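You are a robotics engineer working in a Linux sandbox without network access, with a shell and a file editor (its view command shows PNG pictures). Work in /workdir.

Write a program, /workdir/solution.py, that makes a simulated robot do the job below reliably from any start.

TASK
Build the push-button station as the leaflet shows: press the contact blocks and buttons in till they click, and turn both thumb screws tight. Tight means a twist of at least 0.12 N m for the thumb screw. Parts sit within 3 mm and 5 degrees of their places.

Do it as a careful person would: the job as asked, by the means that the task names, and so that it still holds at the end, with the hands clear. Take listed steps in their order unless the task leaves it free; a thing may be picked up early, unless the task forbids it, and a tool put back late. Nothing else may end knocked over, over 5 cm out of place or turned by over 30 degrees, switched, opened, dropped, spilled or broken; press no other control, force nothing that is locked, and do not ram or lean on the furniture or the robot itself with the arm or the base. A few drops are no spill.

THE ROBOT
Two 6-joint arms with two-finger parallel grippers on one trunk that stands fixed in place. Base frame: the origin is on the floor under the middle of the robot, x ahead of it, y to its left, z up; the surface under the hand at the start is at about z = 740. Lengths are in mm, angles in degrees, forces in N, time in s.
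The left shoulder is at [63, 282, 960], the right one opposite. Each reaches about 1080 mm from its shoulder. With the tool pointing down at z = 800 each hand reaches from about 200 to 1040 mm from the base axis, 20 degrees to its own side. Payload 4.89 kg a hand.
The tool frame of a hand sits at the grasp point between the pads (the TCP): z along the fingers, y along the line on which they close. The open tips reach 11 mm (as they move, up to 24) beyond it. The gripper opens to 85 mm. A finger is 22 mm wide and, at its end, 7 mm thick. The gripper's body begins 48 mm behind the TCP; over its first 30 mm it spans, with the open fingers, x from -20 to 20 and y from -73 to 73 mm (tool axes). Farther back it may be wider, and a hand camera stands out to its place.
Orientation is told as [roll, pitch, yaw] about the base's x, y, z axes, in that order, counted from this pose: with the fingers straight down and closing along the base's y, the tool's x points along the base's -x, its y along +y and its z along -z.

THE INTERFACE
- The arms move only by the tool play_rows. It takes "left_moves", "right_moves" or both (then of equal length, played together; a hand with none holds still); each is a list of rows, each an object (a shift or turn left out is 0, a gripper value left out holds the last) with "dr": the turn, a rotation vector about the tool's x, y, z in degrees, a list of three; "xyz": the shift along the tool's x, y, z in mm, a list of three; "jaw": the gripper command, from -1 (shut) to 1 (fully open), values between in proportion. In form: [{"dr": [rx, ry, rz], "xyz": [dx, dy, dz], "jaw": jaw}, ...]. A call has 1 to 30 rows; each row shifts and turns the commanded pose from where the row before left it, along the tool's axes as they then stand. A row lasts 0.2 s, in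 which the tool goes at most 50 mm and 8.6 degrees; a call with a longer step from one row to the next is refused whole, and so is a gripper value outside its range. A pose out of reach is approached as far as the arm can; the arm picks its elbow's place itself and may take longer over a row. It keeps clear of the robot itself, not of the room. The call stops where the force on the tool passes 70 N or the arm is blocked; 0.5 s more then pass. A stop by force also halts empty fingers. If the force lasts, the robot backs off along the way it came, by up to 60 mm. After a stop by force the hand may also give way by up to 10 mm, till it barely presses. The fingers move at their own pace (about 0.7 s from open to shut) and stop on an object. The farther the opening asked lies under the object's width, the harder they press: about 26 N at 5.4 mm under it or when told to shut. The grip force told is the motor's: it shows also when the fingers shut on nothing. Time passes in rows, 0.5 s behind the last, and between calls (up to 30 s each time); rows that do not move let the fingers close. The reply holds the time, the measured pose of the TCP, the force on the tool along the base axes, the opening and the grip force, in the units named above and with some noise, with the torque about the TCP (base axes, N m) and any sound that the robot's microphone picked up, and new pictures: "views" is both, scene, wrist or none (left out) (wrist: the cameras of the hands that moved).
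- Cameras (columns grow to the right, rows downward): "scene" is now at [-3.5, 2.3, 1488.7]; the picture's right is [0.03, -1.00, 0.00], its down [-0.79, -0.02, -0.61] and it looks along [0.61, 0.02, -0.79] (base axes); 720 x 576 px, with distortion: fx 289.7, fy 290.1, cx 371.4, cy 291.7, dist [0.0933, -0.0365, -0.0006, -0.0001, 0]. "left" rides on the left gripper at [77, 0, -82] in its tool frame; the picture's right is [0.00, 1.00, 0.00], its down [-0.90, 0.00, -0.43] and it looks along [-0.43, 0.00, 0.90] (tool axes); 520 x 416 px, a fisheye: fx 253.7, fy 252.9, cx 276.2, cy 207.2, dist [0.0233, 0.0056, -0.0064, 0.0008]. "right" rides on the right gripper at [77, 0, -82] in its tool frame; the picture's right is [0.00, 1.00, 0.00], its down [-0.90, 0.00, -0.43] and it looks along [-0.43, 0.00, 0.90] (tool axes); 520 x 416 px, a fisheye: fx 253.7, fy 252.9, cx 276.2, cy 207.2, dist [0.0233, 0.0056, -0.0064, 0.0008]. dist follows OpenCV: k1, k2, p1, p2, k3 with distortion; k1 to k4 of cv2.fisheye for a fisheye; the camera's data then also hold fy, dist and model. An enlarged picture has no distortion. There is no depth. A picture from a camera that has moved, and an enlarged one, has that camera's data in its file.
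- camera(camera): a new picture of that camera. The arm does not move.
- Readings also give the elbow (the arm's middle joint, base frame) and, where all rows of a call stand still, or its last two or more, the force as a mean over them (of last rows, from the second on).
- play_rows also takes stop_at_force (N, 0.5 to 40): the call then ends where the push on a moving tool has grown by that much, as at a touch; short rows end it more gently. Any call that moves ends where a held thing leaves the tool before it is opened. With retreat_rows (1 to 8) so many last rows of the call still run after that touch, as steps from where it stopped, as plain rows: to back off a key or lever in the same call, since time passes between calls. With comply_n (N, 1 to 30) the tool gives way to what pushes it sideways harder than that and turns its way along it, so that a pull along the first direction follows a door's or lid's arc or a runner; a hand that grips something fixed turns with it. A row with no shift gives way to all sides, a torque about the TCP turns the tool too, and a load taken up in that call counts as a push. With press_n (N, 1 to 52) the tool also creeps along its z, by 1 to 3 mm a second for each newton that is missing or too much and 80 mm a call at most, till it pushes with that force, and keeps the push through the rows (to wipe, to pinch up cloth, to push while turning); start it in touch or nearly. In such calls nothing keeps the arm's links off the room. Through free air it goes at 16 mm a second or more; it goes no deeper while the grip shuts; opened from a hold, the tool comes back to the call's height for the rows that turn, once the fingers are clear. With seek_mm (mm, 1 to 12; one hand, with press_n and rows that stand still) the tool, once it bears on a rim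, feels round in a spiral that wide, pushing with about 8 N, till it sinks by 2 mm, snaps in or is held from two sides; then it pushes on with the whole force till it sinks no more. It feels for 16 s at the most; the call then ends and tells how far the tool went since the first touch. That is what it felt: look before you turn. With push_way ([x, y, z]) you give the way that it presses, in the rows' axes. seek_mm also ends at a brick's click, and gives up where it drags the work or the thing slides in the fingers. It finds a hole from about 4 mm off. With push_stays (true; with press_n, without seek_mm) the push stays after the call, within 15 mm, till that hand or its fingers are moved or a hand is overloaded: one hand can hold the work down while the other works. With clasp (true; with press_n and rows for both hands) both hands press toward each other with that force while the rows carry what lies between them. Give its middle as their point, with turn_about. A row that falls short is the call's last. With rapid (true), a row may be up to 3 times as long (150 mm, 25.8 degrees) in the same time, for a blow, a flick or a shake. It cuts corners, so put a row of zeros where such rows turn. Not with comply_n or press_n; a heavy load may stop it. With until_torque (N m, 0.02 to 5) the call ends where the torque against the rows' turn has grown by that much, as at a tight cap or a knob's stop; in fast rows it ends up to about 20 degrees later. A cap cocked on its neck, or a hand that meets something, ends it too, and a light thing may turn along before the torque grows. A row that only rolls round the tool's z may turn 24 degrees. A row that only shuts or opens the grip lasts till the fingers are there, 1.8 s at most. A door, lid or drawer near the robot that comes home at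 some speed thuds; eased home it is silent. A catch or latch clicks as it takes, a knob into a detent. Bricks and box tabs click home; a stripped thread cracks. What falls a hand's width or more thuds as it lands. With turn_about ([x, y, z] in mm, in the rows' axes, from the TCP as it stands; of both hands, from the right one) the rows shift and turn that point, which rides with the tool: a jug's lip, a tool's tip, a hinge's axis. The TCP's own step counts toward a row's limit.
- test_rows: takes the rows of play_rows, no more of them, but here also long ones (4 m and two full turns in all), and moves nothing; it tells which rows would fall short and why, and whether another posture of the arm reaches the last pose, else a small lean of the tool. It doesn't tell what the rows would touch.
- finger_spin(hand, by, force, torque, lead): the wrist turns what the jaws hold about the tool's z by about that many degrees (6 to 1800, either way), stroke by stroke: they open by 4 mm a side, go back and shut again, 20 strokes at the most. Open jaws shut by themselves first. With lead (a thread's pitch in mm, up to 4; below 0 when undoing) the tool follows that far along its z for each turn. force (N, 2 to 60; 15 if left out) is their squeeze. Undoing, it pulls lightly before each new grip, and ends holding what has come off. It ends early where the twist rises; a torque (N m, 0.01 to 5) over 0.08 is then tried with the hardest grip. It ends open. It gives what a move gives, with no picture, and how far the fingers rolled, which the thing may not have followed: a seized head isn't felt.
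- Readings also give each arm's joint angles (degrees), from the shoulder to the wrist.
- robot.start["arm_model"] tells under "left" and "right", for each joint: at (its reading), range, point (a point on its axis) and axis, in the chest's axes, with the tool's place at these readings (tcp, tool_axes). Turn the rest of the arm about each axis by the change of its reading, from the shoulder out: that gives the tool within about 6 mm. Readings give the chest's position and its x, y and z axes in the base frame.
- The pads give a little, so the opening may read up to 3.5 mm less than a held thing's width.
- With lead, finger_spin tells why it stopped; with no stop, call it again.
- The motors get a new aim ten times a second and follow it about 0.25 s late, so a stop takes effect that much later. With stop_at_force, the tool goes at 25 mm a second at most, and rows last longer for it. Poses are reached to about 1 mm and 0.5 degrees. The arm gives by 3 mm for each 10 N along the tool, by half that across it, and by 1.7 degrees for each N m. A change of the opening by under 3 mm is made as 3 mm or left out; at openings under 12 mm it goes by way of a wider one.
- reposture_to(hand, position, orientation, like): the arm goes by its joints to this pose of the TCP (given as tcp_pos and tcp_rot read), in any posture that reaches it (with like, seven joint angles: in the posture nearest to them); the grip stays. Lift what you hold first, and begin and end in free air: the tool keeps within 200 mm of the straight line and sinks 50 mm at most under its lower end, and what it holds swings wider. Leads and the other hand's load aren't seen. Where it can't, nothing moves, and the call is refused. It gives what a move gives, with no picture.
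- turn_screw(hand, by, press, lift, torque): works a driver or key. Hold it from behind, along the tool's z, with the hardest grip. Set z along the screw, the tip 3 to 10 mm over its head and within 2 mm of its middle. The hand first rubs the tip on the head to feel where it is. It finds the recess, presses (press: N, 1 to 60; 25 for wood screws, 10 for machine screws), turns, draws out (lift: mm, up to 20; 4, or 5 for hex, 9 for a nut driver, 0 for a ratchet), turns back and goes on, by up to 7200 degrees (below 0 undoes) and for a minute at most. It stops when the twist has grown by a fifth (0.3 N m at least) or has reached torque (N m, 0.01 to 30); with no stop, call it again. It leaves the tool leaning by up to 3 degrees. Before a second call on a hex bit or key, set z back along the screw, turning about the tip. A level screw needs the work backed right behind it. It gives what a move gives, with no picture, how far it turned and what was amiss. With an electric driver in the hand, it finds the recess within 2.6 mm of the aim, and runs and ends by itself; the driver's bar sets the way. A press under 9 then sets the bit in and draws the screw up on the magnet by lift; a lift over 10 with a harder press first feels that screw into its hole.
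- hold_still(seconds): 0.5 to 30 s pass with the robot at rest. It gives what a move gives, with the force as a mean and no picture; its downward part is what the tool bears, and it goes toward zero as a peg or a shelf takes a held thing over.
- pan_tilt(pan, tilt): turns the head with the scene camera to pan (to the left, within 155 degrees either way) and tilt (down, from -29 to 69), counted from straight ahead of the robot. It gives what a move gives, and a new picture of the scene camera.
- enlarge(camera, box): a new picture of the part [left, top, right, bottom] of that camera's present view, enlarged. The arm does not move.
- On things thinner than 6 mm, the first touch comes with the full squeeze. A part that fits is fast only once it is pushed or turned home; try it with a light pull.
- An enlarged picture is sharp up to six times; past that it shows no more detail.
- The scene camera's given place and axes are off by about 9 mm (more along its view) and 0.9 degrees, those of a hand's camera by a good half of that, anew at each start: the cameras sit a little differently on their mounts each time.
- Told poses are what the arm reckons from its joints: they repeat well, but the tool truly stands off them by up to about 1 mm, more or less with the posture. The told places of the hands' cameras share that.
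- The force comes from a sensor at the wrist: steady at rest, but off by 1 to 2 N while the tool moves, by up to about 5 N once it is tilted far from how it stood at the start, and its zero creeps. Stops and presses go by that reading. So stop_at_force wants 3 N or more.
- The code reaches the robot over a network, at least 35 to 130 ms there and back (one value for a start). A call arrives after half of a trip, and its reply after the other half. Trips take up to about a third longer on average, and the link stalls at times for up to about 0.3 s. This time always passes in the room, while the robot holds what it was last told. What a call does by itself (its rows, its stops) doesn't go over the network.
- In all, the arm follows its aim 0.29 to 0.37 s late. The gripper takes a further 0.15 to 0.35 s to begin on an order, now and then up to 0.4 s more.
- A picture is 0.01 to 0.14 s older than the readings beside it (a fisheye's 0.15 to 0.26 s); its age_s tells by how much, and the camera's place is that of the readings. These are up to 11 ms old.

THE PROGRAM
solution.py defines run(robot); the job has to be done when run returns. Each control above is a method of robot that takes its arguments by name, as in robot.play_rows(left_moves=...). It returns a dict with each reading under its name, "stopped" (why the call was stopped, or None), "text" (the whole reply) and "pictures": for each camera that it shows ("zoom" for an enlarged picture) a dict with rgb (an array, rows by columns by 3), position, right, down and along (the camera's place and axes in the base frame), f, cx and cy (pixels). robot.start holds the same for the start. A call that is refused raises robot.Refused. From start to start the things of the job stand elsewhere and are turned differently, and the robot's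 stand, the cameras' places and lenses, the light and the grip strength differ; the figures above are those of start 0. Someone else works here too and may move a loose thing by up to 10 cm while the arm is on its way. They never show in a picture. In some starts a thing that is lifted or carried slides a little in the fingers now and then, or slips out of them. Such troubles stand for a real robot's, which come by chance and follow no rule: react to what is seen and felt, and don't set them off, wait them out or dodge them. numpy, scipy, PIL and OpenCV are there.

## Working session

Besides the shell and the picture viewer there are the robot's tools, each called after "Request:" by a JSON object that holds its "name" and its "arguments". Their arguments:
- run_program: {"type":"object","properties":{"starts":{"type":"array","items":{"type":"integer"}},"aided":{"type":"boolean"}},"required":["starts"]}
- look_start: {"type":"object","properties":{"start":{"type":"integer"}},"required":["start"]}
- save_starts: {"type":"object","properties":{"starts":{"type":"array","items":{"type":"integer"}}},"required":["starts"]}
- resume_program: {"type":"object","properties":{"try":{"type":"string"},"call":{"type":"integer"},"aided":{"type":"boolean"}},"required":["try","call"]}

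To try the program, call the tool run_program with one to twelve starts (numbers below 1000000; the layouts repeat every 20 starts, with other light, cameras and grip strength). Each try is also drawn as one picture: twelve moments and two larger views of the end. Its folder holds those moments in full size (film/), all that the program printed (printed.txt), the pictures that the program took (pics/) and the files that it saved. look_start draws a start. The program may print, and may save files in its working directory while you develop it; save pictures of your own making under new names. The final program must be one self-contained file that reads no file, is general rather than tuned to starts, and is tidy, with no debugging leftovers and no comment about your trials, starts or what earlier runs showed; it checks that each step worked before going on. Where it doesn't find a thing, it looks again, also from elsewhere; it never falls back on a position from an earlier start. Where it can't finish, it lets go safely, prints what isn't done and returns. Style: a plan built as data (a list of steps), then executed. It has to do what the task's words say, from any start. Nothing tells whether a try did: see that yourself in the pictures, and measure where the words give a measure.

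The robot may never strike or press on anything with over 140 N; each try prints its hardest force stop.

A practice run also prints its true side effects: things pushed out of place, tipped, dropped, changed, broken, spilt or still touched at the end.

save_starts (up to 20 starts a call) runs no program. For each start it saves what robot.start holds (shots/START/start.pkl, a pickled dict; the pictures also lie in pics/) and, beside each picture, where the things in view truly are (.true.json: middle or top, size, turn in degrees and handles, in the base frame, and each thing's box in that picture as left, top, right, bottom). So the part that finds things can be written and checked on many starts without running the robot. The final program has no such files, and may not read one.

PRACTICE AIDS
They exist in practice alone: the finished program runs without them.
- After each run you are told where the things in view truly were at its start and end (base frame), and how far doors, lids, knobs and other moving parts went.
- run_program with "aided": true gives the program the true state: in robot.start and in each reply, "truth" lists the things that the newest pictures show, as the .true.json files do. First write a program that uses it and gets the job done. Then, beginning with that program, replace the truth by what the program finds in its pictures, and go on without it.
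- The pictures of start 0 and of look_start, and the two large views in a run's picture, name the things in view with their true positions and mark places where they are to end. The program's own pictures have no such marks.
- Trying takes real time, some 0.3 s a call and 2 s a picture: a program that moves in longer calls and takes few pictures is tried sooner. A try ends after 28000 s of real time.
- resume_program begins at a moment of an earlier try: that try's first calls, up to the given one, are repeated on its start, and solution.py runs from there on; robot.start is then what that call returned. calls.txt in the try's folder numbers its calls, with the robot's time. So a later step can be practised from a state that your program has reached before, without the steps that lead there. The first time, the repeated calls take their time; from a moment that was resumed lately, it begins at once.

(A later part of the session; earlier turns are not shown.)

```bash
cd /workdir; cat dev/p3_robot.py
```

```text
# ---------------------------------------------------------------- the robot

class Setback(Exception):
    """Something did not go as planned; the step may be tried again."""


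class Unreachable(Setback):
    """This hand cannot get there."""


class Link:
    """The robot, its newest readings and the sounds heard since they were last cleared."""

    def __init__(self, robot):
        self.robot, self.readings, self.sounds = robot, dict(robot.start), ""

    def call(self, control, **arguments):
        try:
            reply = getattr(self.robot, control)(**arguments)
        except self.robot.Refused as refusal:
            raise Setback(f"{control} was refused: {refusal}") from None
        self.readings.update(reply)
        self.sounds += str(reply.get("heard", ""))
        return reply

    @property
    def clicked(self):
        return "snap" in self.sounds or "click" in self.sounds


def camera_of(picture):
    axes = np.column_stack([picture["right"], picture["down"], picture["along"]])
    return Pose(picture["position"], Rotation.from_matrix(axes).as_matrix())


class Head:
    """The scene camera, turned to the table."""

    def __init__(self, link):
        self.link, self.error = link, Pose()
        self.whole = link.call("pan_tilt", pan=0, tilt=55)["pictures"]["scene"]

    def look(self):
        """Enlargements of the table, side by side, as one view."""
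        whole = self.whole
        local = camera_of(whole).inverse()(box(WORK_X, WORK_Y, (TABLE,)))
        uv = (whole["cx"], whole["cy"]) + whole["f"] * local[:, :2] / local[:, 2:]
        size = np.array(whole["rgb"].shape[1::-1])
        low, high = np.maximum(uv.min(axis=0) - 8, 0), np.minimum(uv.max(axis=0) + 8, size)
        middle = (low[0] + high[0]) / 2
        tiles = [self.link.call("enlarge", camera="scene", box=[int(a), int(low[1]), int(b), int(high[1])])["pictures"]["zoom"]
                 for a, b in ((low[0], middle + 6), (middle - 6, high[0]))]
        first = tiles[0]
        zoom = first["f"] / tiles[1]["f"]
        shift = np.array([first["cx"], first["cy"]]) - zoom * np.array([tiles[1]["cx"], tiles[1]["cy"]])
        canvas = (int(shift[0] + zoom * tiles[1]["rgb"].shape[1]), first["rgb"].shape[0])
        rgb = cv2.warpAffine(tiles[1]["rgb"], np.column_stack([zoom * np.eye(2), shift]), canvas, borderMode=cv2.BORDER_REPLICATE)
        seam = int(shift[0] + first["rgb"].shape[1]) // 2
        rgb[:, :seam] = first["rgb"][:, :seam]
        return View(dict(first, rgb=rgb), camera_of(first) @ self.error, table_tint(rgb))

    def correct(self, things):
        """Learns how the camera sits on its mount from things whose places a hand camera has measured."""
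        view, pixels, points = self.look(), [], []
        for thing in things:
            _, start = search([view], thing.kind.shape, [thing.pose @ Pose(R=turn(Z * yaw)) for yaw in (-2, 0, 2)], 35, step=2)[0]
            pixels.append(view.project(refitted([view], Thing(thing.kind, start)).shape[0].points))
            points.append(thing.shape[0].points)

        def misses(change):
            camera = view.camera @ Pose(change[:3], turn(change[3:]))
            return np.append(view.project(points, camera) - pixels, change / (9, 9, 12, 0.9, 0.9, 0.9))

        change = least_squares(misses, np.zeros(6), loss="soft_l1").x
        self.error = self.error @ Pose(change[:3], turn(change[3:]))


WORK_X, WORK_Y = (225.0, 900.0), (-540.0, 540.0)
SHOULDER, WRIST_BEHIND, WRIST_ASIDE, WRIST_LINK, JOINT_RADIUS = (60.0, 420.0), 242.0, 134.0, 100.0, 65.0
SPAN = (295.0, 885.0)

# How far a load may sit off where it is thought to be: along and about the tool's axes.
FROM_TABLE = (0.3, 0.5, 2.5, 0.2, 0.7, 0.2)
FROM_HAND = (0.8, 0.5, 1.5, 0.3, 2.0, 0.3)
UNSURE = (2.5, 0.5, 2.5, 0.3, 6.0, 0.3)


class Hand:
    """One arm with its gripper and camera. load is the thing it holds, with its pose in the tool frame."""

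    def __init__(self, link, side):
        self.link, self.side = link, side
        self.load, self.grip, self.leeway, self.fumbles = None, None, UNSURE, 0
        self.sign = 1 if side == "left" else -1
        self.shoulder = np.array(SHOULDER) * (1, self.sign)
        self.home = Pose((400, 310 * self.sign, 1280), tool_axes(0))
        self.whole = link.robot.start["pictures"][side]
        self.mount = self.pose.inverse() @ camera_of(self.whole)
        self.tint = table_tint(self.whole["rgb"])

    @property
    def pose(self):
        angles = self.link.readings[self.side + "_tcp_rot"]
        return Pose(self.link.readings[self.side + "_tcp_pos"],
                    Rotation.from_euler("xyz", angles, degrees=True).as_matrix() @ FINGERS_DOWN)

    @property
    def opening(self):
        return float(self.link.readings[self.side + "_gripper_width"])

    @property
    def held(self):
        """The load as a thing in the base frame."""
        return Thing(self.load.kind, self.pose @ self.load.pose)

    def span(self, point):
        return length(point[:2] - self.shoulder)

    def reaches(self, point, stretch=0):
        return SPAN[0] - stretch < self.span(point) < SPAN[1] + stretch

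    def within_span(self, pose):
        """The pose, drawn toward or away from the shoulder as far as the wrist needs."""
        out = pose(Z * -WRIST_BEHIND)[:2] - self.shoulder
        return pose.shifted(np.append(out * (np.clip(length(out), *SPAN) / length(out) - 1), 0))

    def solids(self, opening=None):
        shape = fingers(round(self.opening if opening is None else opening)) + BODY
        return shape + ([solid for solid in self.load.shape if solid.colour and solid.bulky] if self.load else [])

    def room(self, pose, points, opening=None):
        """How near the wrist, the hand and its load would come to these points, up to 30 mm; -30 if they met the table."""
        solids, across = self.solids(opening), turn(Z * self.heading(pose)) @ Y
        link = np.cross(pose.R[:, 2], across)
        joints = pose(Z * -WRIST_BEHIND) - WRIST_LINK * link / length(link) + np.outer((0, self.sign * WRIST_ASIDE), across)
        lowest = [pose(solid.points)[:, 2].min() for solid in solids if not solid.colour]
        if min(*lowest, joints[0, 2] - JOINT_RADIUS) < TABLE + 1:
            return -30.0
        local = pose.inverse()(points)
        local = local[(np.abs(local - (0, 0, -110)) < (165, 130, 230)).all(axis=1)]
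        return min(cdist(joints, points).min(initial=99) - JOINT_RADIUS, *(solid.distance(local).min(initial=30) for solid in solids))

    def heading(self, pose):
        """Which way the arm points when the hand is at this pose."""
        out = pose(Z * -WRIST_BEHIND)[:2] - self.shoulder
        return bearing(out) + self.sign * np.degrees(np.arcsin(min(WRIST_ASIDE / length(out), 1)))

    def wrist(self, pose):
        """A pose's lean from straight down, its yaw, and its roll from the middle of the wrist's range."""
        lean, middle = turn_between(-Z, pose.R[:, 2]), self.heading(pose)
        roll = wrap(Pose(R=turn(-lean) @ pose.R).yaw - middle)
        return lean, middle + roll, roll

    def course(self, way, step, swing, first=None):
        """Poses from the present one along the way, so that the wrist stays within its range."""
        poses = [first or self.pose]
        for goal in way:
            start = poses[-1]
            (lean0, yaw0, _), (lean1, yaw1, _) = self.wrist(start), self.wrist(goal)
            count = int(max(length(goal.p - start.p) / step, np.hypot(yaw1 - yaw0, length(lean1 - lean0)) / swing)) + 1
            poses += [Pose(start.p + t * (goal.p - start.p), turn(lean0 + t * (lean1 - lean0)) @ tool_axes(yaw0 + t * (yaw1 - yaw0)))
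                      for t in np.arange(1, count + 1) / count]
        return poses

    def rows(self, way, step, swing=8.0):
        poses = self.course(way, step, swing)
        steps = [a.inverse() @ b for a, b in zip(poses, poses[1:])]
        return [{"xyz": step.p.tolist(), "dr": turn_of(step.R).tolist()} for step in steps]

    def can_follow(self, way):
        rows = self.rows(way[:-3][::1 + len(way) // 16] + way[-3:], 150, 40)
        return "fall short" not in self.link.call("test_rows", **{self.side + "_moves": rows[:30]})["text"]

    def play(self, rows, **options):
        """Plays rows; returns why they were stopped, or None."""
        for first in range(0, len(rows), 30):
            stopped = self.link.call("play_rows", **{self.side + "_moves": rows[first:first + 30]}, **options)["stopped"]
            if self.load and not self.holds():
                name, self.load = self.load.kind.name, None
                raise Setback(f"the {name} slipped out of the {self.side} hand")
            if stopped:
                return stopped
        return None

    def holds(self):
        width = self.grip.width
        return width - min(4.5, 0.7 * width) < self.opening < width + 3

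    def follow(self, way, within=1.5, opening=None, step=None):
        """Goes through free air along the way and ends at rest, within so many mm of its last pose if it can."""
        for _ in range(3):
            rows = self.rows(way, step or (30 if self.load else 48)) + [{}]
            if opening is not None:
                rows[0]["jaw"] = float(opening) / 42.5 - 1
            stopped = self.play(rows)
            if stopped:
                raise Setback(f"the {self.side} hand was held up: {stopped}")
            way, miss = way[-1:], way[-1].inverse() @ self.pose
            if length(miss.p) < within and length(turn_of(miss.R)) < max(within, 0.6):
                return
        if length(miss.p) > 4 or length(turn_of(miss.R)) > 3:
            raise Unreachable(f"the {self.side} hand does not get there")

    def feel(self, goal, step=4.0):
        """Goes slowly to the goal or till it touches; returns how far it stayed short."""
        self.play(self.rows([goal], step) + [{}], stop_at_force=5)
        return length(self.pose.p - goal.p)

    def press(self, force, seek=None):
        """Pushes straight down; with seek it first feels round for the way in."""
        options = {"seek_mm": seek} if seek else {}
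        self.play([{}] * (2 if seek else 10), press_n=force, push_way=(-self.pose.R[2]).tolist(), **options)

    def open(self, opening):
        self.load = None
        self.play([{"jaw": min(float(opening) / 42.5 - 1, 1.0)}])

    def shut(self):
        self.play([{"jaw": -1.0}])

    def back_off(self, by=35.0):
        """Draws the hand back along its fingers."""
        self.play(self.rows([self.pose @ Pose(Z * -by)], 12) + [{}])

    def let_go(self, back=35.0):
        self.open(self.opening + 7)
        self.back_off(back)

    def take(self, thing, grip, leeway):
        """Shuts on a thing, which centres it between the fingers."""
        self.grip, self.leeway, self.fumbles = grip, leeway, 0
        self.shut()
        if not self.holds():
            found = self.opening
            self.open(max(found, grip.width) + 7)
            raise Setback(f"the fingers met {found:.0f} mm instead of the {thing.kind.name}")
        tips = self.pose.inverse() @ thing.pose @ grip.tips
        pitch = np.degrees(np.arctan2(tips.R[0, 2], tips.R[2, 2]))
        squared = Pose(tips.p * (1, 0, 1), turn(Y * pitch) @ turn(Z * (180 if tips.R[1, 1] < 0 else 0)))
        self.load = Thing(thing.kind, squared @ grip.tips.inverse())

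    def look(self, point, width):
        """An enlarged picture of so many mm round a point."""
        camera = self.pose @ self.mount
        local = camera.inverse()(point)
        aside = max(length(local[:2]), 1e-6)
        middle = (self.whole["cx"], self.whole["cy"]) + self.whole["f"] * np.arctan2(aside, local[2]) * local[:2] / aside
        size = np.array(self.whole["rgb"].shape[1::-1])
        half = min(self.whole["f"] * np.arctan(width / 2 / length(local)), size.min() / 2 - 1)
        middle = np.clip(middle, half, size - half)
        picture = self.link.call("enlarge", camera=self.side, box=[int(v) for v in (*(middle - half), *(middle + half))])
        covers = placed(fingers(round(self.opening)) + BODY[:1], self.pose)
        return View(picture["pictures"]["zoom"], camera, self.tint, covers)

    def check_load(self, view):
        """Measures how the load sits, if the picture shows that; it can slide along the pads and turn between them."""
        kind, tool = self.load.kind, self.pose
        pivot = tool @ Pose(Z * (tip_of(self.opening) - 6))
        offset = pivot.inverse() @ self.held.pose
        shape = placed(kind.shape, offset)

        def sitting(start):
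            found = fit([view], shape, start, self.leeway, tool.R, reach=2.0)
            thing, moved = Thing(kind, found @ offset).rated([view]), pivot.inverse() @ found
            return thing.score - 0.03 * length(np.append(moved.p, turn_of(moved.R)) / self.leeway), thing

        slid = search([view], shape, [pivot], 12, ways=tool.R.T[2:])
        turned = search([view], shape, [pivot @ Pose(R=turn(Y * pitch)) for pitch in range(-40, 41, 10)], 10, ways=tool.R.T[::2])
        _, best = max(map(sitting, [pivot] + [pose for _, pose in slid + turned[:4]]), key=lambda entry: entry[0])
        if best.score > SURE:
            self.load.pose = tool.inverse() @ best.pose
```

```bash
cd /workdir; cat dev/p4_bench.py
```

```text
# ---------------------------------------------------------------- the table

THREE_SIDES = ((0, 30, -30), (115, 90, 140), (-115, -90, -140))


def assembled(fitted):
    """The station as a kind of its own, with these parts in their places."""
    parts = [solid for kind, place in fitted for solid in placed(kind.shape, place)]
    if not any(kind is LID for kind, _ in fitted):
        return Kind("station", BASE.shape + parts)
    outside = [solid for solid in parts if solid.points[:, 2].max() > 40]
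    return Kind("station", outside + BASE.shape[:2] + [Solid(None, BASE.shape[0].points)])


def tool_at(grip, pitch=0, flip=0, shallower=0):
    """The TCP's pose in a part's frame for this grip."""
    return grip.tips @ Pose(R=turn(Y * pitch) @ turn(Z * flip)) @ Pose(Z * -(tip_of(grip.width) + shallower))


def lean_of(pose):
    """How far the fingers point away from straight down."""
    return float(np.degrees(np.arccos(np.clip(-pose.R[2, 2], -1, 1))))


def grasps(thing):
    """The ways to take a thing from above: (cost, the thing turned to suit, grip, TCP in the thing's frame)."""
    found = []
    for yaw, (number, grip), pitch, flip, shallower in itertools.product(
            range(0, 360, thing.kind.period), enumerate(thing.kind.grips), (0, -20, 20), (0, 180), (0, 4)):
        turned, tool = Thing(thing.kind, thing.pose @ Pose(R=turn(Z * yaw))), tool_at(grip, pitch, flip, shallower)
        lean = lean_of(turned.pose @ tool)
        if lean < 48:
            cost = 3 * lean + 10 * abs(pitch) + 50 * shallower + 60 * number + 400 * (grip.use == "lift")
            found.append((cost, turned, grip, tool))
    return sorted(found, key=lambda entry: entry[0])[:200]


class Bench:
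    """The robot and what it knows of the things on the table. It is wary once a step has had a setback."""

    def __init__(self, robot, parts):
        self.link = Link(robot)
        self.hands = [Hand(self.link, "left"), Hand(self.link, "right")]
        self.head = Head(self.link)
        self.loose, self.fitted = Counter(parts), []
        self.station, self.things, self.doubts, self.hunts = None, [], [], Counter()
        self.edge, self.clutter = None, np.empty((0, 3))
        self.wary, self.whim = False, np.random.default_rng(0)

    @property
    def holder(self):
        return next((hand for hand in self.hands if hand.load), None)

    def other(self, hand):
        return self.hands[hand is self.hands[0]]

    def handiest(self, point):
        """Both hands, the one that gets to the point more easily first."""
        return sorted(self.hands, key=lambda hand: (not hand.reaches(point), hand.span(point)))

    def replace(self, thing, by=None):
        self.things = [other for other in self.things if other is not thing] + ([by] if by else [])
        if thing is self.station and by:
            self.station = by

    def add_to_station(self, kind, place):
        self.loose[kind] -= 1
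        self.fitted.append((kind, place))
        self.replace(self.station, Thing(assembled(self.fitted), self.station.pose))

    # -- looking

    def survey(self):
        """Takes the hands out of the way and finds everything with the scene camera."""
        for hand in self.hands:
            self.park(hand)
        view = self.head.look()
        corners = tuple(zip(WORK_X, WORK_Y))
        bare = ndimage.binary_opening(laid_out(view, view.maps["table"], area_between(*corners), 0) > 0.5, np.ones((15, 15)))
        if bare.sum() < 100:
            raise Setback("the table is not in sight")
        self.edge = ConvexHull(area_between(*corners).cells[bare]).equations
        area = area_between(*corners, self.edge)

        known = []
        for thing in self.things:
            again = refitted([view], thing, covers_near([other for other in self.things if other is not thing], thing.middle))
            if again.score > SURE - 0.2 * (thing.kind is LEAFLET) and length(again.middle - thing.middle) < 6:
                known.append(thing)
        if not any(thing.kind is LEAFLET for thing in known):
            poses = [level(760, 0, TABLE, yaw) for yaw in range(-120, -59, 5)]
            known += [refitted([view], Thing(LEAFLET, pose), reach=10)
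                      for score, pose in search([view], LEAFLET.shape, poses, 300, step=10)[:1] if score > 0.25]
        station = self.station.kind if self.station else assembled([])
        order = ("yellow", "grey", "green", "red", "blue", "white", "black")
        missing = Counter([station, STAND]) + self.loose - Counter(thing.kind for thing in known)
        missing = dict(sorted(missing.items(), key=lambda item: (order.index(item[0].colour), not item[0].oblong)))
        self.things = known + find(view, missing, area, known, doubts=self.doubts)
        self.station = next((thing for thing in self.things if thing.kind is station), self.station)
        if self.station is None:
            raise Setback("the base is not in sight")
        self.replace(self.station, self.station)

        unknown = (1 - view.maps["table"]) * (1 - silhouette(view, [s for thing in self.things for s in thing.shape], 9))
        inside = Area(area.cells, ndimage.binary_erosion(area.usable, iterations=6))
        cells = area.cells[::2, ::2][ndimage.binary_opening(laid_out(view, unknown, inside, 15) > 0.6, np.ones((4, 4)))[::2, ::2]]
        self.clutter = np.vstack([np.column_stack([cells, np.full(len(cells), TABLE + z)]) for z in (10, 30, 50, 70)])

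    def look_down_on(self, hand, point, size, rolls=range(-135, 136, 45)):
        """Takes the hand camera above a point and looks at so many mm round it."""
        self.park(self.other(hand))
        _, yaw, roll = hand.wrist(Pose(point, tool_axes(0)))
        above = np.append(point[:2], max(point[2], TABLE + 20) + 25 + 0.3 * size + 30 * bool(hand.load))
        options = []
        for turned, ahead in itertools.product(rolls, (70 - 0.15 * size, 0)):
            axes = tool_axes(yaw - roll + turned)
            options.append([hand.within_span(Pose(above - ahead * axes[:, 0], axes))])
        self.go(hand, options, None if hand.load else 85, costs=[0, 150] * len(rolls))
        return hand.look(point, size)

    def measure(self, hand, thing, within=30.0):
        """Finds a thing on the table again with the hand's camera; None if it is not there."""
        radius = thing.kind.size / 2 + within + 15
        view = self.look_down_on(hand, thing.middle, 2 * radius)
        area = area_between(thing.middle[:2] - radius, thing.middle[:2] + radius, self.edge)
        others = [other for other in self.things if other is not thing]
        wanted = {**{kind: 0 for kind in +self.loose}, thing.kind: 1}
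        found = next(iter(find(view, wanted, area, others, hand.held.shape if hand.load else ())), None)
        self.replace(thing, found)
        return found

    def locate(self, hand, kind, point, radius, likely=()):
        """Looks from three sides for a thing of this kind, however it lies; None if there is none."""
        views = [self.look_down_on(hand, point, 2 * radius + 20, rolls) for rolls in THREE_SIDES]
        found = find_anyhow(views, kind, point, radius, self.things, likely)
        self.replace(None, found)
        return found

    def hunt(self, kind):
        """Searches the table with the hand cameras for a part that the scene camera does not show."""
        self.hunts[kind] += 1
        if self.hunts[kind] > 3:
            raise Setback(f"the {kind.name} is lost")
        spots = [np.array([x, y, TABLE + 20]) for x in (370, 560, 750) for y in range(-400, 401, 200)]
        for spot in sorted(spots, key=lambda spot: length(spot - self.station.middle)):
            try:
                if self.locate(self.handiest(spot)[0], kind, spot, 130):
                    return
            except Unreachable:
                continue
        raise Setback(f"the {kind.name} is nowhere to be seen")

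    def calibrate(self, hand, thing):
        """Learns how the hand's camera sits on its mount by viewing one thing from three sides."""
        sights, corners = [], thing.kind.shape[0].points
        for rolls in THREE_SIDES:
            view = self.look_down_on(hand, thing.middle, thing.kind.size + 100, rolls)
            poses = [thing.pose @ Pose(R=turn(Z * (half + off))) for half in (0, 180) for off in (-3, 0, 3)]
            matches = [Thing(thing.kind, pose) for _, pose in search([view], thing.kind.shape, poses, 40, step=2.5)[:4]]
            for reach in (6, 2):
                matches = [refitted([view], match, free=NEARLY_LEVEL, reach=reach) for match in matches]
            best = max(matches, key=lambda match: match.score)
            if best.score < SURE:
                raise Setback(f"the {thing.kind.name} is not where it was seen")
            sights.append((view.camera, (view.camera.inverse() @ best.pose)(corners)))
        start = level(*best.pose.p[:2], TABLE, best.pose.yaw)

        def misses(x):
            error, true = Pose(x[:3], turn(x[3:6])), (start @ level(x[6], x[7], 0, x[8]))(corners)
            return np.append([(camera @ error)(seen) - true for camera, seen in sights], x[:6] / (12, 12, 12, 1, 1, 1))

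        x = least_squares(misses, np.zeros(9)).x
        if np.sqrt(np.mean(misses(x) ** 2)) > 1.2:
            raise Setback(f"the views of the {thing.kind.name} do not agree")
        hand.mount = hand.mount @ Pose(x[:3], turn(x[3:6]))
        found = Thing(thing.kind, start @ level(x[6], x[7], 0, x[8]))
        self.replace(thing, found)
        return found

    # -- moving

    def obstacles(self, ignore=None):
        return np.vstack([self.clutter] + [thing.skin for thing in self.things if thing is not ignore])

    def route(self, hand, goal):
        """A way to the goal, clear of all things and round the leaflet if need be. A load is carried low."""
        start, points = hand.pose, self.obstacles()
        if length((goal.p - start.p)[:2]) < 12 and length(turn_of(start.R.T @ goal.R)) < 8:
            return [goal]
        corners = np.vstack([solid.points for solid in hand.solids()])
        floor, step, opening = (TABLE + 25, 20, None) if hand.load else (TABLE + 55, 40, 85)

        def clear_height(pose):
            lowest, best = max(floor - (corners @ pose.R[2]).min(), 0 if hand.load else pose.p[2]), (-99, 0)
            for z in lowest + np.arange(0, 136, 15):
                best = max(best, (round(min(hand.room(Pose((*pose.p[:2], z), pose.R), points, opening), 12)), -z))
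                if best[0] == 12:
                    break
            return best[0], -best[1]

        ways = []
        for via in ([], [pose.shifted(X * min(560 - pose.p[0], 0)) for pose in (start, goal)]):
            poses = [hand.within_span(pose) for pose in hand.course([*via, goal], step, 7.5)]
            rooms, heights = np.transpose([clear_height(pose) for pose in poses])
            heights[[0, -1]] = np.maximum(heights[[0, -1]], (start.p[2], goal.p[2]))
            count = np.arange(len(poses))
            heights = (heights - (20 if hand.load else 35) * np.abs(count - count[:, None])).max(axis=1)
            way = [Pose((*pose.p[:2], z), pose.R) for pose, z in zip(poses, heights)]
            ways.append((rooms.sum() - 12 * len(rooms), way + [goal]))
            if rooms.min() == 12:
                break
        return max(ways, key=lambda entry: entry[0])[1]

    def go(self, hand, options, opening=None, ignore=None, costs=None):
        """Each option is a list of poses to take in turn. Goes to the first pose of the best; returns its number."""
        points, yaw = self.obstacles(ignore), hand.wrist(hand.pose)[1]
        openings, ranked = np.broadcast_to(opening, len(options)), []
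        for number, poses in enumerate(options):
            room = min(hand.room(pose, points, openings[number]) for pose in poses)
            roll = max(abs(hand.wrist(pose)[2]) for pose in poses)
            cost = 40 * max(8 - room, 0) + 200 * max(1 - room, 0) + 3 * max(roll - 125, 0) + abs(hand.wrist(poses[0])[1] - yaw) / 3
            if room > -3 and roll < 168:
                ranked.append((cost + (costs[number] if costs else 0) + self.wary * self.whim.uniform(0, 60), number))
        for _, number in sorted(ranked)[:12]:
            way = self.route(hand, options[number][0])
            if hand.can_follow(way + options[number][1:]):
                hand.follow(way, opening=openings[number])
                return number
        raise Unreachable(f"the {hand.side} hand has no clear way there")

    def park(self, hand):
        if length(hand.pose.p - hand.home.p) > 20:
            hand.follow(self.route(hand, hand.home), within=4)

    def clear_spots(self, near, room):
        """Points of the bare table that both hands reach, as (cost, point), the handiest first."""
        spots = np.array([spot for spot in itertools.product(range(360, 661, 30), range(-240, 241, 30), [TABLE])
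                          if all(hand.reaches(np.array(spot), -30) for hand in self.hands)])
        lacking = [room - cKDTree(self.obstacles()[:, :2]).query(spots[:, :2])[0],
                   130 - cKDTree(self.station.skin[:, :2]).query(spots[:, :2])[0],
                   170 + (spots[:, :2] @ self.edge[:, :2].T + self.edge[:, 2]).max(axis=1)]
        costs = np.linalg.norm(spots - near, axis=1) / 4 + (10, 5, 5) @ np.maximum(lacking, 0)
        return [(costs[k], spots[k]) for k in np.argsort(costs)[:15]]

    # -- handling

    def grasp(self, hand, found, places):
        """Takes a thing that has been measured closely, so that the wrist can turn it to one of the places; lifts it clear."""
        self.park(self.other(hand))
        choices, options, costs = grasps(found), [], []
        clear = max(found.skin[:, 2].max() + 15, TABLE + 52)
        for cost, turned, grip, tool in choices:
            goal = turned.pose @ tool
            back = (clear - goal(Z * tip_of(grip.width))[2]) / goal.R[2, 2]
            options.append([goal @ Pose(Z * back * share) for share in (1, 0.5, 0)])
            roll = min(abs(hand.wrist(place @ tool)[2]) for place in places) if grip.use == "fit" else 0
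            costs.append(cost + 3 * max(roll - 125, 0) + 300 * (roll > 160))
        openings = [grip.width + 9 for _, _, grip, _ in choices]
        number = self.go(hand, options, openings, found, costs)
        (_, turned, grip, tool), approach = choices[number], options[number][2].inverse() @ options[number][0]

        self.replace(found)
        view = hand.look(found.middle, found.kind.size + 60)
        turned = refitted([view], turned, covers_near(self.things, found.middle), reach=2.5)
        if turned.score < 0.6 * found.score:
            raise Setback(f"the {found.kind.name} has been moved")
        goal = turned.pose @ tool
        hand.follow([goal @ approach], within=0.8)
        if hand.feel(goal) > 4:
            raise Setback(f"the fingers met something beside the {found.kind.name}")
        hand.take(turned, grip, FROM_TABLE if turned.pose.R[2, 2] > 0.9999 else UNSURE)
        if hand.feel(goal @ Pose(Z * -20), step=5) > 8:
            hand.let_go()
            raise Setback(f"the {found.kind.name} does not come free")
        hand.follow([goal @ approach], within=4, step=15)

    def pick(self, kind, fitters, places):
        """Picks up the part of this kind that is nearest to the station, so that it can end in one of these hands."""
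        def hands_for(thing):
            upright = thing.pose.R[2, 2] > 0.7
            return sorted(self.handiest(thing.middle), key=lambda hand: (
                not hand.reaches(thing.middle, 25), (hand if upright else self.other(hand)) not in fitters))

        if not any(thing.kind is kind for thing in self.things):
            self.hunt(kind)
        seen = min((thing for thing in self.things if thing.kind is kind), key=lambda thing: length(thing.middle - self.station.middle))
        if self.wary:
            self.replace(seen)
            found = self.locate(hands_for(seen)[0], kind, seen.middle, kind.size / 2 + 35)
        else:
            found = self.measure(hands_for(seen)[0], seen)
        if found is None:
            self.doubts.append(seen)
            raise Setback(f"the {kind.name} is not where it was seen")
        first, second = hands_for(found)
        try:
            self.grasp(first, found, places)
        except Unreachable:
            self.grasp(second, found, places)

    def hand_over(self, giver):
        """Rights a part by passing it to the other hand, which takes it by its top."""
        taker, kind, top = self.other(giver), giver.load.kind, giver.load.pose.R[:, 2]
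        self.park(taker)
        lean = np.clip(90 - length(turn_between(Z, top)) / 2, 35, 55)
        axes = max((turn(X * -giver.sign * lean) @ tool_axes(yaw) for yaw in (90, -90)), key=lambda axes: (axes @ top)[2])
        choices = [(cost + 8 * height, spot + Z * height) for cost, spot in self.clear_spots(giver.pose.p, 70) for height in (75, 130)]
        self.go(giver, [[Pose(point, axes) @ Pose(-giver.load.middle)] for _, point in choices], costs=[cost for cost, _ in choices])
        giver.leeway = UNSURE
        giver.check_load(giver.look(giver.held.middle, kind.size + 45))

        part, grip = giver.held, kind.grips[0]
        goals = [part.pose @ tool_at(grip, flip=flip) for flip in (0, 180)]
        goal = goals[self.go(taker, [[goal @ Pose(Z * -70), goal] for goal in goals], grip.width + 13)]
        taker.follow([goal @ Pose(Z * -25)], within=0.8, step=15)
        if taker.feel(goal) > 2:
            raise Setback(f"the {taker.side} hand did not get round the {kind.name}")
        taker.take(part, grip, FROM_HAND)
        giver.let_go(55)
        self.park(giver)

    def set_down(self, hand):
        """Puts the load on a free spot of the table that both hands reach."""
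        self.park(self.other(hand))
        lean = turn(turn_between(hand.load.pose.R @ hand.grip.down, Z))
        height = max((solid.points @ lean[2]).max() + (0 if solid.colour else 2) for solid in hand.solids())
        choices = [(cost, Pose(spot + Z * height, tool_axes(yaw) @ lean))
                   for cost, spot in self.clear_spots(hand.pose.p, 60) for yaw in range(0, 360, 30)]
        number = self.go(hand, [[pose.shifted(Z * 55), pose] for _, pose in choices], costs=[cost for cost, _ in choices])
        hand.feel(choices[number][1].shifted(Z * -1))
        hand.let_go(55)

    def fetch(self, kind, fitters, places):
        """Gets a part of this kind into one of these hands, held by its top; returns that hand."""
        for _ in range(4):
            if not self.holder:
                self.pick(kind, fitters, places)
            if self.holder.grip.use == "pass" and self.other(self.holder) in fitters and self.holder.fumbles < 3:
                self.hand_over(self.holder)
            if self.holder.grip.use == "fit" and self.holder in fitters and self.holder.fumbles < 3:
                return self.holder
            self.set_down(self.holder)
            self.survey()
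        raise Setback(f"the {kind.name} could not be got into the right hold")
```

```bash
cd /workdir; cat dev/p5_job.py; cat dev/hook.py; cat dev/lib.py; cat dev/L.sh
```

```text
# ---------------------------------------------------------------- the steps

TIGHT, THREAD = 0.22, 0.8
ATTEMPTS = 12

Step = namedtuple("Step", "title action kind place joint", defaults=(None, None, None))
# Heights of a part above its place. hover: where it is lined up; mouth: where it meets the rim;
# guided: below this it may feel round for the way in; slack: where it comes to rest before it is secured.
Joint = namedtuple("Joint", "hover mouth guided slack yaws secure")


def get_ready(bench, step):
    """Finds the parts and learns how the three cameras sit."""
    bench.things = []
    bench.survey()
    targets = [bench.station, next((thing for thing in bench.things if thing.kind is LID), bench.station)]
    targets = min((targets, targets[::-1]), key=lambda pair: max(hand.span(t.middle) for hand, t in zip(bench.hands, pair)))
    found = [bench.calibrate(hand, target) for hand, target in zip(bench.hands, targets)]
    clear_away(bench, step)
    bench.head.correct(found)
    bench.things = list({thing.kind: thing for thing in found}.values())
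    bench.station = next(thing for thing in found if thing.kind is not LID)


def sight_station(bench, hand, view, station=None):
    """The station's exact pose in this view."""
    covers, station = hand.held.shape if hand.load else (), station or bench.station
    poses = [station.pose @ Pose(R=turn(Z * yaw)) for yaw in (-2, 0, 2)]
    _, start = search([view], station.kind.shape, poses, 9, covers)[0]
    found = refitted([view], Thing(station.kind, start), covers, ON_LEVEL, 2.0)
    if found.score < 0.3:
        raise Setback("the station is not where it was seen")
    bench.replace(bench.station, Thing(bench.station.kind, level(*found.pose.p[:2], TABLE, found.pose.yaw)))
    return found.pose


def places_for(step):
    """A part's place in the station's frame, in each of the turns in which it may go in."""
    return [step.place @ Pose(R=turn(Z * yaw)) for yaw in step.joint.yaws]


def hover(bench, hand, step):
    """Takes the hand above a part's place; returns that place, turned the way that suits the hand."""
    bench.park(bench.other(hand))
    tools = [hand.load.pose.inverse()] if hand.load else [tool_at(step.kind.grips[0], flip=flip) for flip in (0, 180)]
    places = places_for(step)
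    goals = [bench.station.pose @ place @ tool for tool in tools for place in places]
    aside = Pose(Y * 68 * (step.kind is LID and hand.load is not None))
    options = [[hand.within_span((goal @ aside).shifted(Z * step.joint.hover)), goal.shifted(Z * step.joint.mouth)] for goal in goals]
    return places[bench.go(hand, options, None if hand.load else step.kind.grips[0].width + 10, bench.station) % len(places)]


def look_at_place(bench, hand, step):
    middle = (bench.station.pose @ step.place)(step.kind.middle)
    if hand.load:
        middle = (middle + hand.held.middle) / 2
    return hand.look(middle, 100 + step.kind.size * 1.3)


def insert(bench, hand, step):
    """Lines the held part up with its place and lowers it in as far as it goes freely."""
    joint = step.joint
    place = hover(bench, hand, step)
    view = look_at_place(bench, hand, step)
    hand.check_load(view)
    goal = sight_station(bench, hand, view) @ place @ hand.load.pose.inverse()
    if lean_of(goal) > 25:
        bench.set_down(hand)
        raise Setback(f"the {step.kind.name} sits too askew in the fingers")
    hand.follow([goal.shifted(Z * (joint.mouth + 20))], step=20)
    hand.follow([goal.shifted(Z * (joint.mouth + 3))], within=0.4, step=10)
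    hand.feel(goal.shifted(Z * -2), step=2)

    def height():
        return hand.pose.p[2] - goal.p[2]

    entered = joint.slack + max(1.6, (joint.mouth - joint.slack) / 4)
    if entered < height() < joint.guided and not bench.link.clicked:
        hand.press(7, seek=3)
    if entered < height() and not bench.link.clicked:
        raise Setback(f"the {step.kind.name} did not go in")


def misfit(bench, hand, step):
    """Looks how a part sits: (mm aside, mm too high, degrees askew), or None if it is not about there."""
    if not hand.load:
        hover(bench, hand, step)
    view = look_at_place(bench, hand, step)
    if hand.load:
        hand.check_load(view)
        home, part = sight_station(bench, hand, view) @ step.place, hand.held
    else:
        sight = sight_station(bench, hand, view, Thing(assembled(bench.fitted + [(step.kind, step.place)]), bench.station.pose))
        home = (bench.station.pose if step.kind is LID else sight) @ step.place
        covers = covers_near([Thing(bench.station.kind, sight)], home.p) if step.kind is not LID else ()
        parts = [refitted([view], Thing(step.kind, home.shifted(Z * z)), covers, (0.5, 0.5, 3, 2, 2, 2), 2.0)
                 for z in (0, step.joint.slack + 3)]
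        part = max(parts, key=lambda thing: thing.score)
        if part.score < 0.3:
            return None
    offset = home.inverse() @ part.pose
    return length(offset.p[:2]), offset.p[2], np.degrees(np.arccos(min(offset.R[2, 2], 1)))


def sits(measured, height):
    return measured is not None and measured[0] < 2.0 and measured[1] < height and measured[2] < 4


def confirm(bench, hand, step):
    if not sits(misfit(bench, hand, step), 2.5):
        raise Setback(f"the {step.kind.name} does not sit right")


def snap_in(bench, hand, step):
    """Presses a part home till it clicks: in the grip, and failing that, with the shut finger tips on its top."""
    if hand.load:
        hand.press(19)
        if not bench.link.clicked:
            hand.press(19, seek=3)
        if not bench.link.clicked and not sits(misfit(bench, hand, step), step.joint.slack + 2):
            raise Setback(f"the {step.kind.name} is stuck on the rim")
        hand.let_go()
    if not bench.link.clicked:
        if not sits(misfit(bench, hand, step), step.joint.slack + 3):
            raise Setback(f"the {step.kind.name} does not stand in its place")
        goal = Pose((bench.station.pose @ step.place)(Z * (step.kind.height + tip_of(0))), tool_axes(hand.pose.yaw))
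        hand.shut()
        hand.follow([goal.shifted(Z * 8)], within=0.6, step=15)
        hand.feel(goal.shifted(Z * -3), step=2)
        hand.press(36)
        hand.back_off()
    if not bench.link.clicked:
        confirm(bench, hand, step)


def lay_on(bench, hand, step):
    if hand.load:
        hand.press(8)
        hand.let_go()
    confirm(bench, hand, step)


def tighten(bench, hand, step):
    """Turns a thumb screw down with the fingers till the twist is there."""
    if hand.load:
        hand.let_go()
    if not sits(misfit(bench, hand, step), step.joint.slack + 3):
        raise Setback("the thumb screw is not in its hole")
    point = (bench.station.pose @ step.place @ tool_at(step.kind.grips[0])).p
    hand.follow([Pose(point + Z * 20, tool_axes(hand.pose.yaw))], within=0.6)
    if hand.feel(Pose(point, tool_axes(hand.pose.yaw))) > 2:
        raise Setback("the fingers did not get round the thumb screw")
    for _ in range(5):
        hand.follow([Pose(point, tool_axes(hand.pose.yaw))], within=0.6)
        stopped = bench.link.call("finger_spin", hand=hand.side, by=1080, torque=TIGHT, lead=THREAD)["stopped"]
        if stopped:
            break
    hand.back_off()
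    if "torque asked" not in (stopped or ""):
        raise Setback(f"the thumb screw did not come tight: {stopped or 'it keeps turning'}")
    confirm(bench, hand, step)


def already_there(bench, hand, step):
    """Looks for a part that has ended up in or on the station; tells whether it stands in its place."""
    station, home = bench.station, Thing(step.kind, bench.station.pose @ step.place)
    bench.things = [thing for thing in bench.things if thing.kind is not step.kind or not station.near(thing.middle, 45)]
    stray = bench.locate(hand, step.kind, station.middle, 150, [home.pose])
    if stray is None or length(stray.middle - home.middle) > step.joint.slack + 5 or stray.pose.R[2] @ Z < 0.9:
        return False
    bench.replace(stray)
    if sits(misfit(bench, hand, step), step.joint.slack + 2):
        return True
    bench.replace(None, stray)
    return False


def fit_part(bench, step):
    """Fetches a part, puts it into its place, secures it and checks how it sits."""
    if bench.holder and bench.holder.grip.use == "fit" and not bench.measure(bench.holder, bench.station, 110):
        bench.set_down(bench.holder)
    if not bench.holder:
        bench.survey()
    point = (bench.station.pose @ step.place).p
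    hand = bench.handiest(point)[0]
    if bench.holder or not bench.wary or not already_there(bench, hand, step):
        fitters = [hand] + [other for other in bench.hands if other.reaches(point)]
        hand = bench.fetch(step.kind, fitters, [bench.station.pose @ place for place in places_for(step)])
        insert(bench, hand, step)
    step.joint.secure(bench, hand, step)
    bench.add_to_station(step.kind, step.place)


def clear_away(bench, step):
    if bench.holder:
        bench.set_down(bench.holder)
    for hand in bench.hands:
        bench.park(hand)


def recover(bench):
    """Frees the hands from whatever they touch, the empty one first."""
    for hand in sorted(bench.hands, key=lambda hand: hand.load is not None):
        if hand.load and not hand.holds():
            hand.load = None
        hand.leeway, hand.fumbles = UNSURE, hand.fumbles + 1
        if hand.pose.p[2] < TABLE + 130 or lean_of(hand.pose) > 30:
            hand.back_off(45)


SEAT = Joint(hover=45, mouth=4.3, guided=7, slack=1.2, yaws=(0, 180), secure=snap_in)
POSTS = Joint(hover=55, mouth=22, guided=25, slack=0, yaws=(0,), secure=lay_on)
BOSS = Joint(hover=42, mouth=16, guided=13.8, slack=4.8, yaws=range(0, 360, 45), secure=tighten)
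BORE = Joint(hover=46, mouth=14, guided=17, slack=1.2, yaws=(90, 270, 70, 110, 250, 290), secure=snap_in)

PLAN = [
    Step("finding the parts", get_ready),
    Step("first green contact block", fit_part, GREEN_BLOCK, Pose((SEATS[0], 0, FLOOR)), SEAT),
    Step("second green contact block", fit_part, GREEN_BLOCK, Pose((SEATS[1], 0, FLOOR)), SEAT),
    Step("third green contact block", fit_part, GREEN_BLOCK, Pose((SEATS[2], 0, FLOOR)), SEAT),
    Step("red contact block", fit_part, RED_BLOCK, Pose((SEATS[3], 0, FLOOR)), SEAT),
    Step("lid", fit_part, LID, Pose((0, 0, RIM)), POSTS),
    Step("first thumb screw", fit_part, SCREW, Pose((HOLES[0], 0, DECK - 16)), BOSS),
    Step("second thumb screw", fit_part, SCREW, Pose((HOLES[1], 0, DECK - 16)), BOSS),
    Step("green button", fit_part, GREEN_BUTTON, Pose((SEATS[0], 0, DECK - 14)), BORE),
    Step("blue button", fit_part, BLUE_BUTTON, Pose((SEATS[1], 0, DECK - 14)), BORE),
    Step("white button", fit_part, WHITE_BUTTON, Pose((SEATS[2], 0, DECK - 14)), BORE),
    Step("mushroom button", fit_part, MUSHROOM, Pose((SEATS[3], 0, DECK - 14)), BORE),
    Step("taking the hands away", clear_away),
]


def carry_out(bench, step):
    """Tries a step till it has worked; tells whether it has."""
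    bench.link.sounds = ""
    for attempt in range(ATTEMPTS):
        bench.wary = attempt > 0
        try:
            if bench.wary:
                recover(bench)
            step.action(bench, step)
            return True
        except Setback as setback:
            print(f"{step.title}: {setback}")
    return False


def run(robot):
    bench = Bench(robot, [step.kind for step in PLAN if step.kind])
    for number, step in enumerate(PLAN):
        if not carry_out(bench, step):
            carry_out(bench, PLAN[-1])
            print("Not done:", ", ".join(step.title for step in PLAN[number:-1]) or step.title)
            return
    print("The station is built.")


# ================= dev only =================
import pickle as _pk, time as _tm, traceback as _tb, sys as _sys
_log=open('dbg.txt','w'); _B={}; _views=[]
def _d(*a):
    b=_B.get('link'); _log.write(f"{b.readings['clock'] if b else 0:.0f} v{_B.get('v','')} "+' '.join(map(str,a))+'\n'); _log.flush()
def _P(p): return f"{np.round(p.p,1).tolist()}/{np.round(turn_of(p.R),1).tolist()}"
def _T(t): return f"<{t.kind.name} t{np.degrees(np.arccos(np.clip(t.pose.R[2,2],-1,1))):.0f} {np.round(t.middle,1).tolist()} y{t.pose.yaw:.1f} s{t.score:.2f}>"
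def _F(x):
    if isinstance(x,Thing): return _T(x)
    if isinstance(x,Pose): return _P(x)
    if isinstance(x,Hand): return x.side
    if isinstance(x,Kind): return x.name
    if isinstance(x,Step): return x.title
    if isinstance(x,(Bench,View)): return ''
    if isinstance(x,np.ndarray): return str(np.round(x,1).tolist())
    if isinstance(x,(float,np.floating)): return f'{x:.2f}'
    if isinstance(x,(list,tuple)): return '['+' '.join(_F(y) for y in x[:14])+']'
    return str(x)
def _wrap(owner,name,after=None,args=True):
    f=getattr(owner,name) if owner else globals()[name]
    def g(*a,**k):
        t=_tm.process_time(); r=f(*a,**k)
        _d(name,' '.join(_F(x) for x in a) if args else '','->',_F(r),after(a,r) if after else '',f'({_tm.process_time()-t:.1f}s)' if _tm.process_time()-t>1 else '')
        return r
    if owner: setattr(owner,name,g)
    else: globals()[name]=g
_call=Link.call
def _c(self,control,**k):
    _B['link']=self; r=_call(self,control,**k)
    if control=='enlarge' and r.get('truth') is not None: _B['truth']=r['truth']
    if 'left the tool' in str(r.get('stopped')): _d('DROP at',r['left_tcp_pos'],r['right_tcp_pos'])
    if r.get('truth'): _B['truth']=r['truth']
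    ex={a:b for a,b in r.items() if b and not a.startswith(('clock','text','pictures','truth','chest','head','left_','right_','left joints','right joints','taken','every','stopped in','left hand would','right hand would','hardest press','stops so far'))}
    if control=='test_rows' and 'short' in r['text']: _d('  test',r['text'][:150])
    if ex: _d('  ',control,{a:(b.split('; the commanded')[0].replace('the force on the tool changed by as much as was asked','touch')[-90:] if isinstance(b,str) else b) for a,b in ex.items()})
    return r
Link.call=_c
_vi=View.__init__
def _v(self,picture,camera,tint,covers=()):
    _vi(self,picture,camera,tint,covers); b=_B.get('bench')
    self.rec=dict(n=len(_views),jpg=cv2.imencode('.png',picture['rgb'][...,::-1])[1],f=picture['f'],cx=picture['cx'],cy=picture['cy'],cam=(camera.p,camera.R),tint=tint,
      covers=[s.points for s in covers],truth=_B.get('truth'),clock=_B['link'].readings['clock'],fits=[],who=_sys._getframe(2).f_code.co_name,
      hands={h.side:((h.pose.p,h.pose.R),h.opening,(h.load.kind.name,h.grip.use,h.load.pose.p,h.load.pose.R,h.leeway) if h.load else None) for h in b.hands},fitted=len(b.fitted),things=[(t.kind.name,0,t.pose.p,t.pose.R,t.score) for t in b.things],edge=b.edge)
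    _views.append(self.rec); _B['v']=self.rec['n']
View.__init__=_v
_lk=Thing.rated
def _rated(thing,views,covers=()):
    _lk(thing,views,covers)
    for view in views: view.rec['fits'].append((thing.kind.name,len(views),thing.pose.p,thing.pose.R,thing.score))
    return thing
Thing.rated=_rated
_bi=Bench.__init__
def _b(self,*a): _B['bench']=self; _bi(self,*a)
Bench.__init__=_b
_seen=[]
def _news(b):
    new=[t for t in b.things if not any(t is o for o in _seen)]; _seen[:]=b.things
    miss=(Counter([STAND,LEAFLET])+b.loose)-Counter(t.kind for t in b.things)
    return (' '.join(_T(t) for t in new) if len(new)<5 else f'{len(new)} new, min score {min(t.score for t in new):.2f} odd '+' '.join(_T(t) for t in new if not np.allclose(t.pose.R[2],t.kind.rests[0].R[2],atol=0.02)))+f' clutter {len(b.clutter)} '+('MISSING '+str([k.name for k in miss.elements()]) if miss else '')
_wrap(Bench,'survey',lambda a,r:_news(a[0]))
_wrap(Bench,'measure'); _wrap(Bench,'calibrate',lambda a,r:_P(a[1].mount)); _wrap(Bench,'locate',lambda a,r:_tt(r)); _wrap(Bench,'hunt'); _wrap(Bench,'set_down')
def _L(h):
    l=h.load; z=l.pose.R[:,2]; return f"mid{np.round(l.middle,1).tolist()} pitch{np.degrees(np.arctan2(z[0],-z[2])):.1f}"
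def _tr(h):
    T=_B.get('truth')
    if not T: return ''
    k=h.load.kind; c=h.held.pose((k.skin.min(axis=0)+k.skin.max(axis=0))/2)
    t=min(T,key=lambda t:length(np.array(t['centre'])-c)); return f"err{np.round(h.pose.R.T@(c-t['centre']),1).tolist()} truetilt {t['tilt']} vs {np.degrees(np.arccos(min(1,h.held.pose.R[2,2]))):.0f}"
def _tt(t):
    T=_B.get('truth')
    if not T or t is None: return ''
    k=t.kind; c=t.pose((k.skin.min(axis=0)+k.skin.max(axis=0))/2); u=min(T,key=lambda u:length(np.array(u['centre'])-c))
    return f"true {u['name']} err{np.round(c-u['centre'],1).tolist()} tilt {u['tilt']}"
_wrap(Head,'correct',lambda a,r:_P(a[0].error),False)
_wrap(Hand,'take',lambda a,r:f'{a[0].side} {a[0].load.kind.name} {a[0].grip.use}{a[0].grip.width} {a[0].opening} {_L(a[0])} lean{lean_of(a[0].pose):.0f}',False); _wrap(Hand,'check_load',lambda a,r:_L(a[0])+f" s{max(f[4] for f in a[1].rec['fits']):.2f} "+_tr(a[0]))
_wrap(Hand,'feel',lambda a,r:np.round(a[0].pose.p-a[1].p,1),False); _wrap(Hand,'press',lambda a,r:np.round(a[0].pose.p,1))
_wrap(None,'sight_station',lambda a,r:f"s{a[2].rec['fits'][-1][4]:.2f}"); _wrap(None,'misfit'); _wrap(None,'carry_out')
_print=print
def print(*a): _d('!!',*a); _print(*a)
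_run=run
def run(robot):
    try: _run(robot)
    except Exception: _d(_tb.format_exc()); _print('CRASH',_tb.format_exc()[-600:])
    finally: _pk.dump(_views,open('views.pkl','wb'))
"""dev: executes the program parts in one namespace"""
import pickle, glob, json, time, os
from PIL import Image
_D='/workdir/dev/'
for _f in sorted(glob.glob(_D+'p[0-9]_*.py')): exec(compile(open(_f).read(),_f,'exec'))
def campose(p):
    A=np.column_stack([p['right'],p['down'],p['along']]); U,_,V=np.linalg.svd(A)
    return Pose(p['position'],U@V)
def draw(view, shapes, covers=(), size=None, r=1):
    im=np.clip(view.rgb*170/view.light,0,255).astype(np.uint8).copy()
    for sh in shapes:
        l=outline(view,sh,covers,spacing=4)
        for u,v in view.project(l.points): cv2.circle(im,(int(round(u)),int(round(v))),r,(255,0,255),-1)
    return im if size is None else cv2.resize(im,(size,int(size*im.shape[0]/im.shape[1])),interpolation=cv2.INTER_AREA)
def classes(view):
    cols=dict(green=(0,200,0),red=(230,0,0),blue=(0,0,255),yellow=(240,220,0),table=(150,110,70))
    im=sum(view.maps[k][...,None]*np.array(c) for k,c in cols.items())
    im=im+(view.maps['grey']-view.maps['black']-view.maps['white']).clip(0,1)[...,None]*110+view.maps['white'][...,None]*255
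    return im.clip(0,255).astype(np.uint8)
def sheet(ims,cols,out='/workdir/pics/m.png'):
    h=max(i.shape[0] for i in ims); w=max(i.shape[1] for i in ims)
    W=np.zeros((h*((len(ims)+cols-1)//cols),w*cols,3),np.uint8)
    for k,i in enumerate(ims): W[k//cols*h:k//cols*h+i.shape[0],k%cols*w:k%cols*w+i.shape[1]]=i
    Image.fromarray(W).save(out)
KINDS={k.name:k for k in [GREEN_BLOCK,RED_BLOCK,GREEN_BUTTON,BLUE_BUTTON,WHITE_BUTTON,MUSHROOM,SCREW,LID,BASE,STAND,LEAFLET]}
def loadviews(run):
    if not os.path.exists(run): run=glob.glob(f'/workdir/runs/{run}*')[0]
    return pickle.load(open(run+'/views.pkl','rb'))
def mkview(r):
    rgb=cv2.imdecode(r['jpg'],1)[...,::-1]
    return View(dict(rgb=rgb,f=r['f'],cx=r['cx'],cy=r['cy']),Pose(*r['cam']),r['tint'],[Solid(None,p) for p in r['covers']])
def kindof(name,r):
    if name=='station': return assembled([(s.kind,s.place) for s in PLAN if s.kind][:r['fitted']])
    return KINDS[name]
def thingof(f,r):
    t=Thing(kindof(f[0],r),Pose(f[2],f[3])); t.score=f[4]; return t
def drawcovers(view,im):
    for s in view.covers:
        h=cv2.convexHull(np.clip(view.project(s.points),-1e4,1e4).astype(np.int32)); cv2.polylines(im,[h],True,(0,255,255),1)
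    return im
#!/bin/bash
# L.sh run pattern nlines [width]
awk -v a="$2" 'f||$0~a{f=1;print}' /workdir/runs/$1/dbg.txt | grep -v "'stopped in row [0-9]* ([a-z]* hand): touch'" | grep -v "the held thing left" | sed -e 's/ -> None//' -e 's/thumb screw/screw/g' -e 's/  */ /g' -e 's/, /,/g' | cut -c1-${4:-170} | head -$3
```

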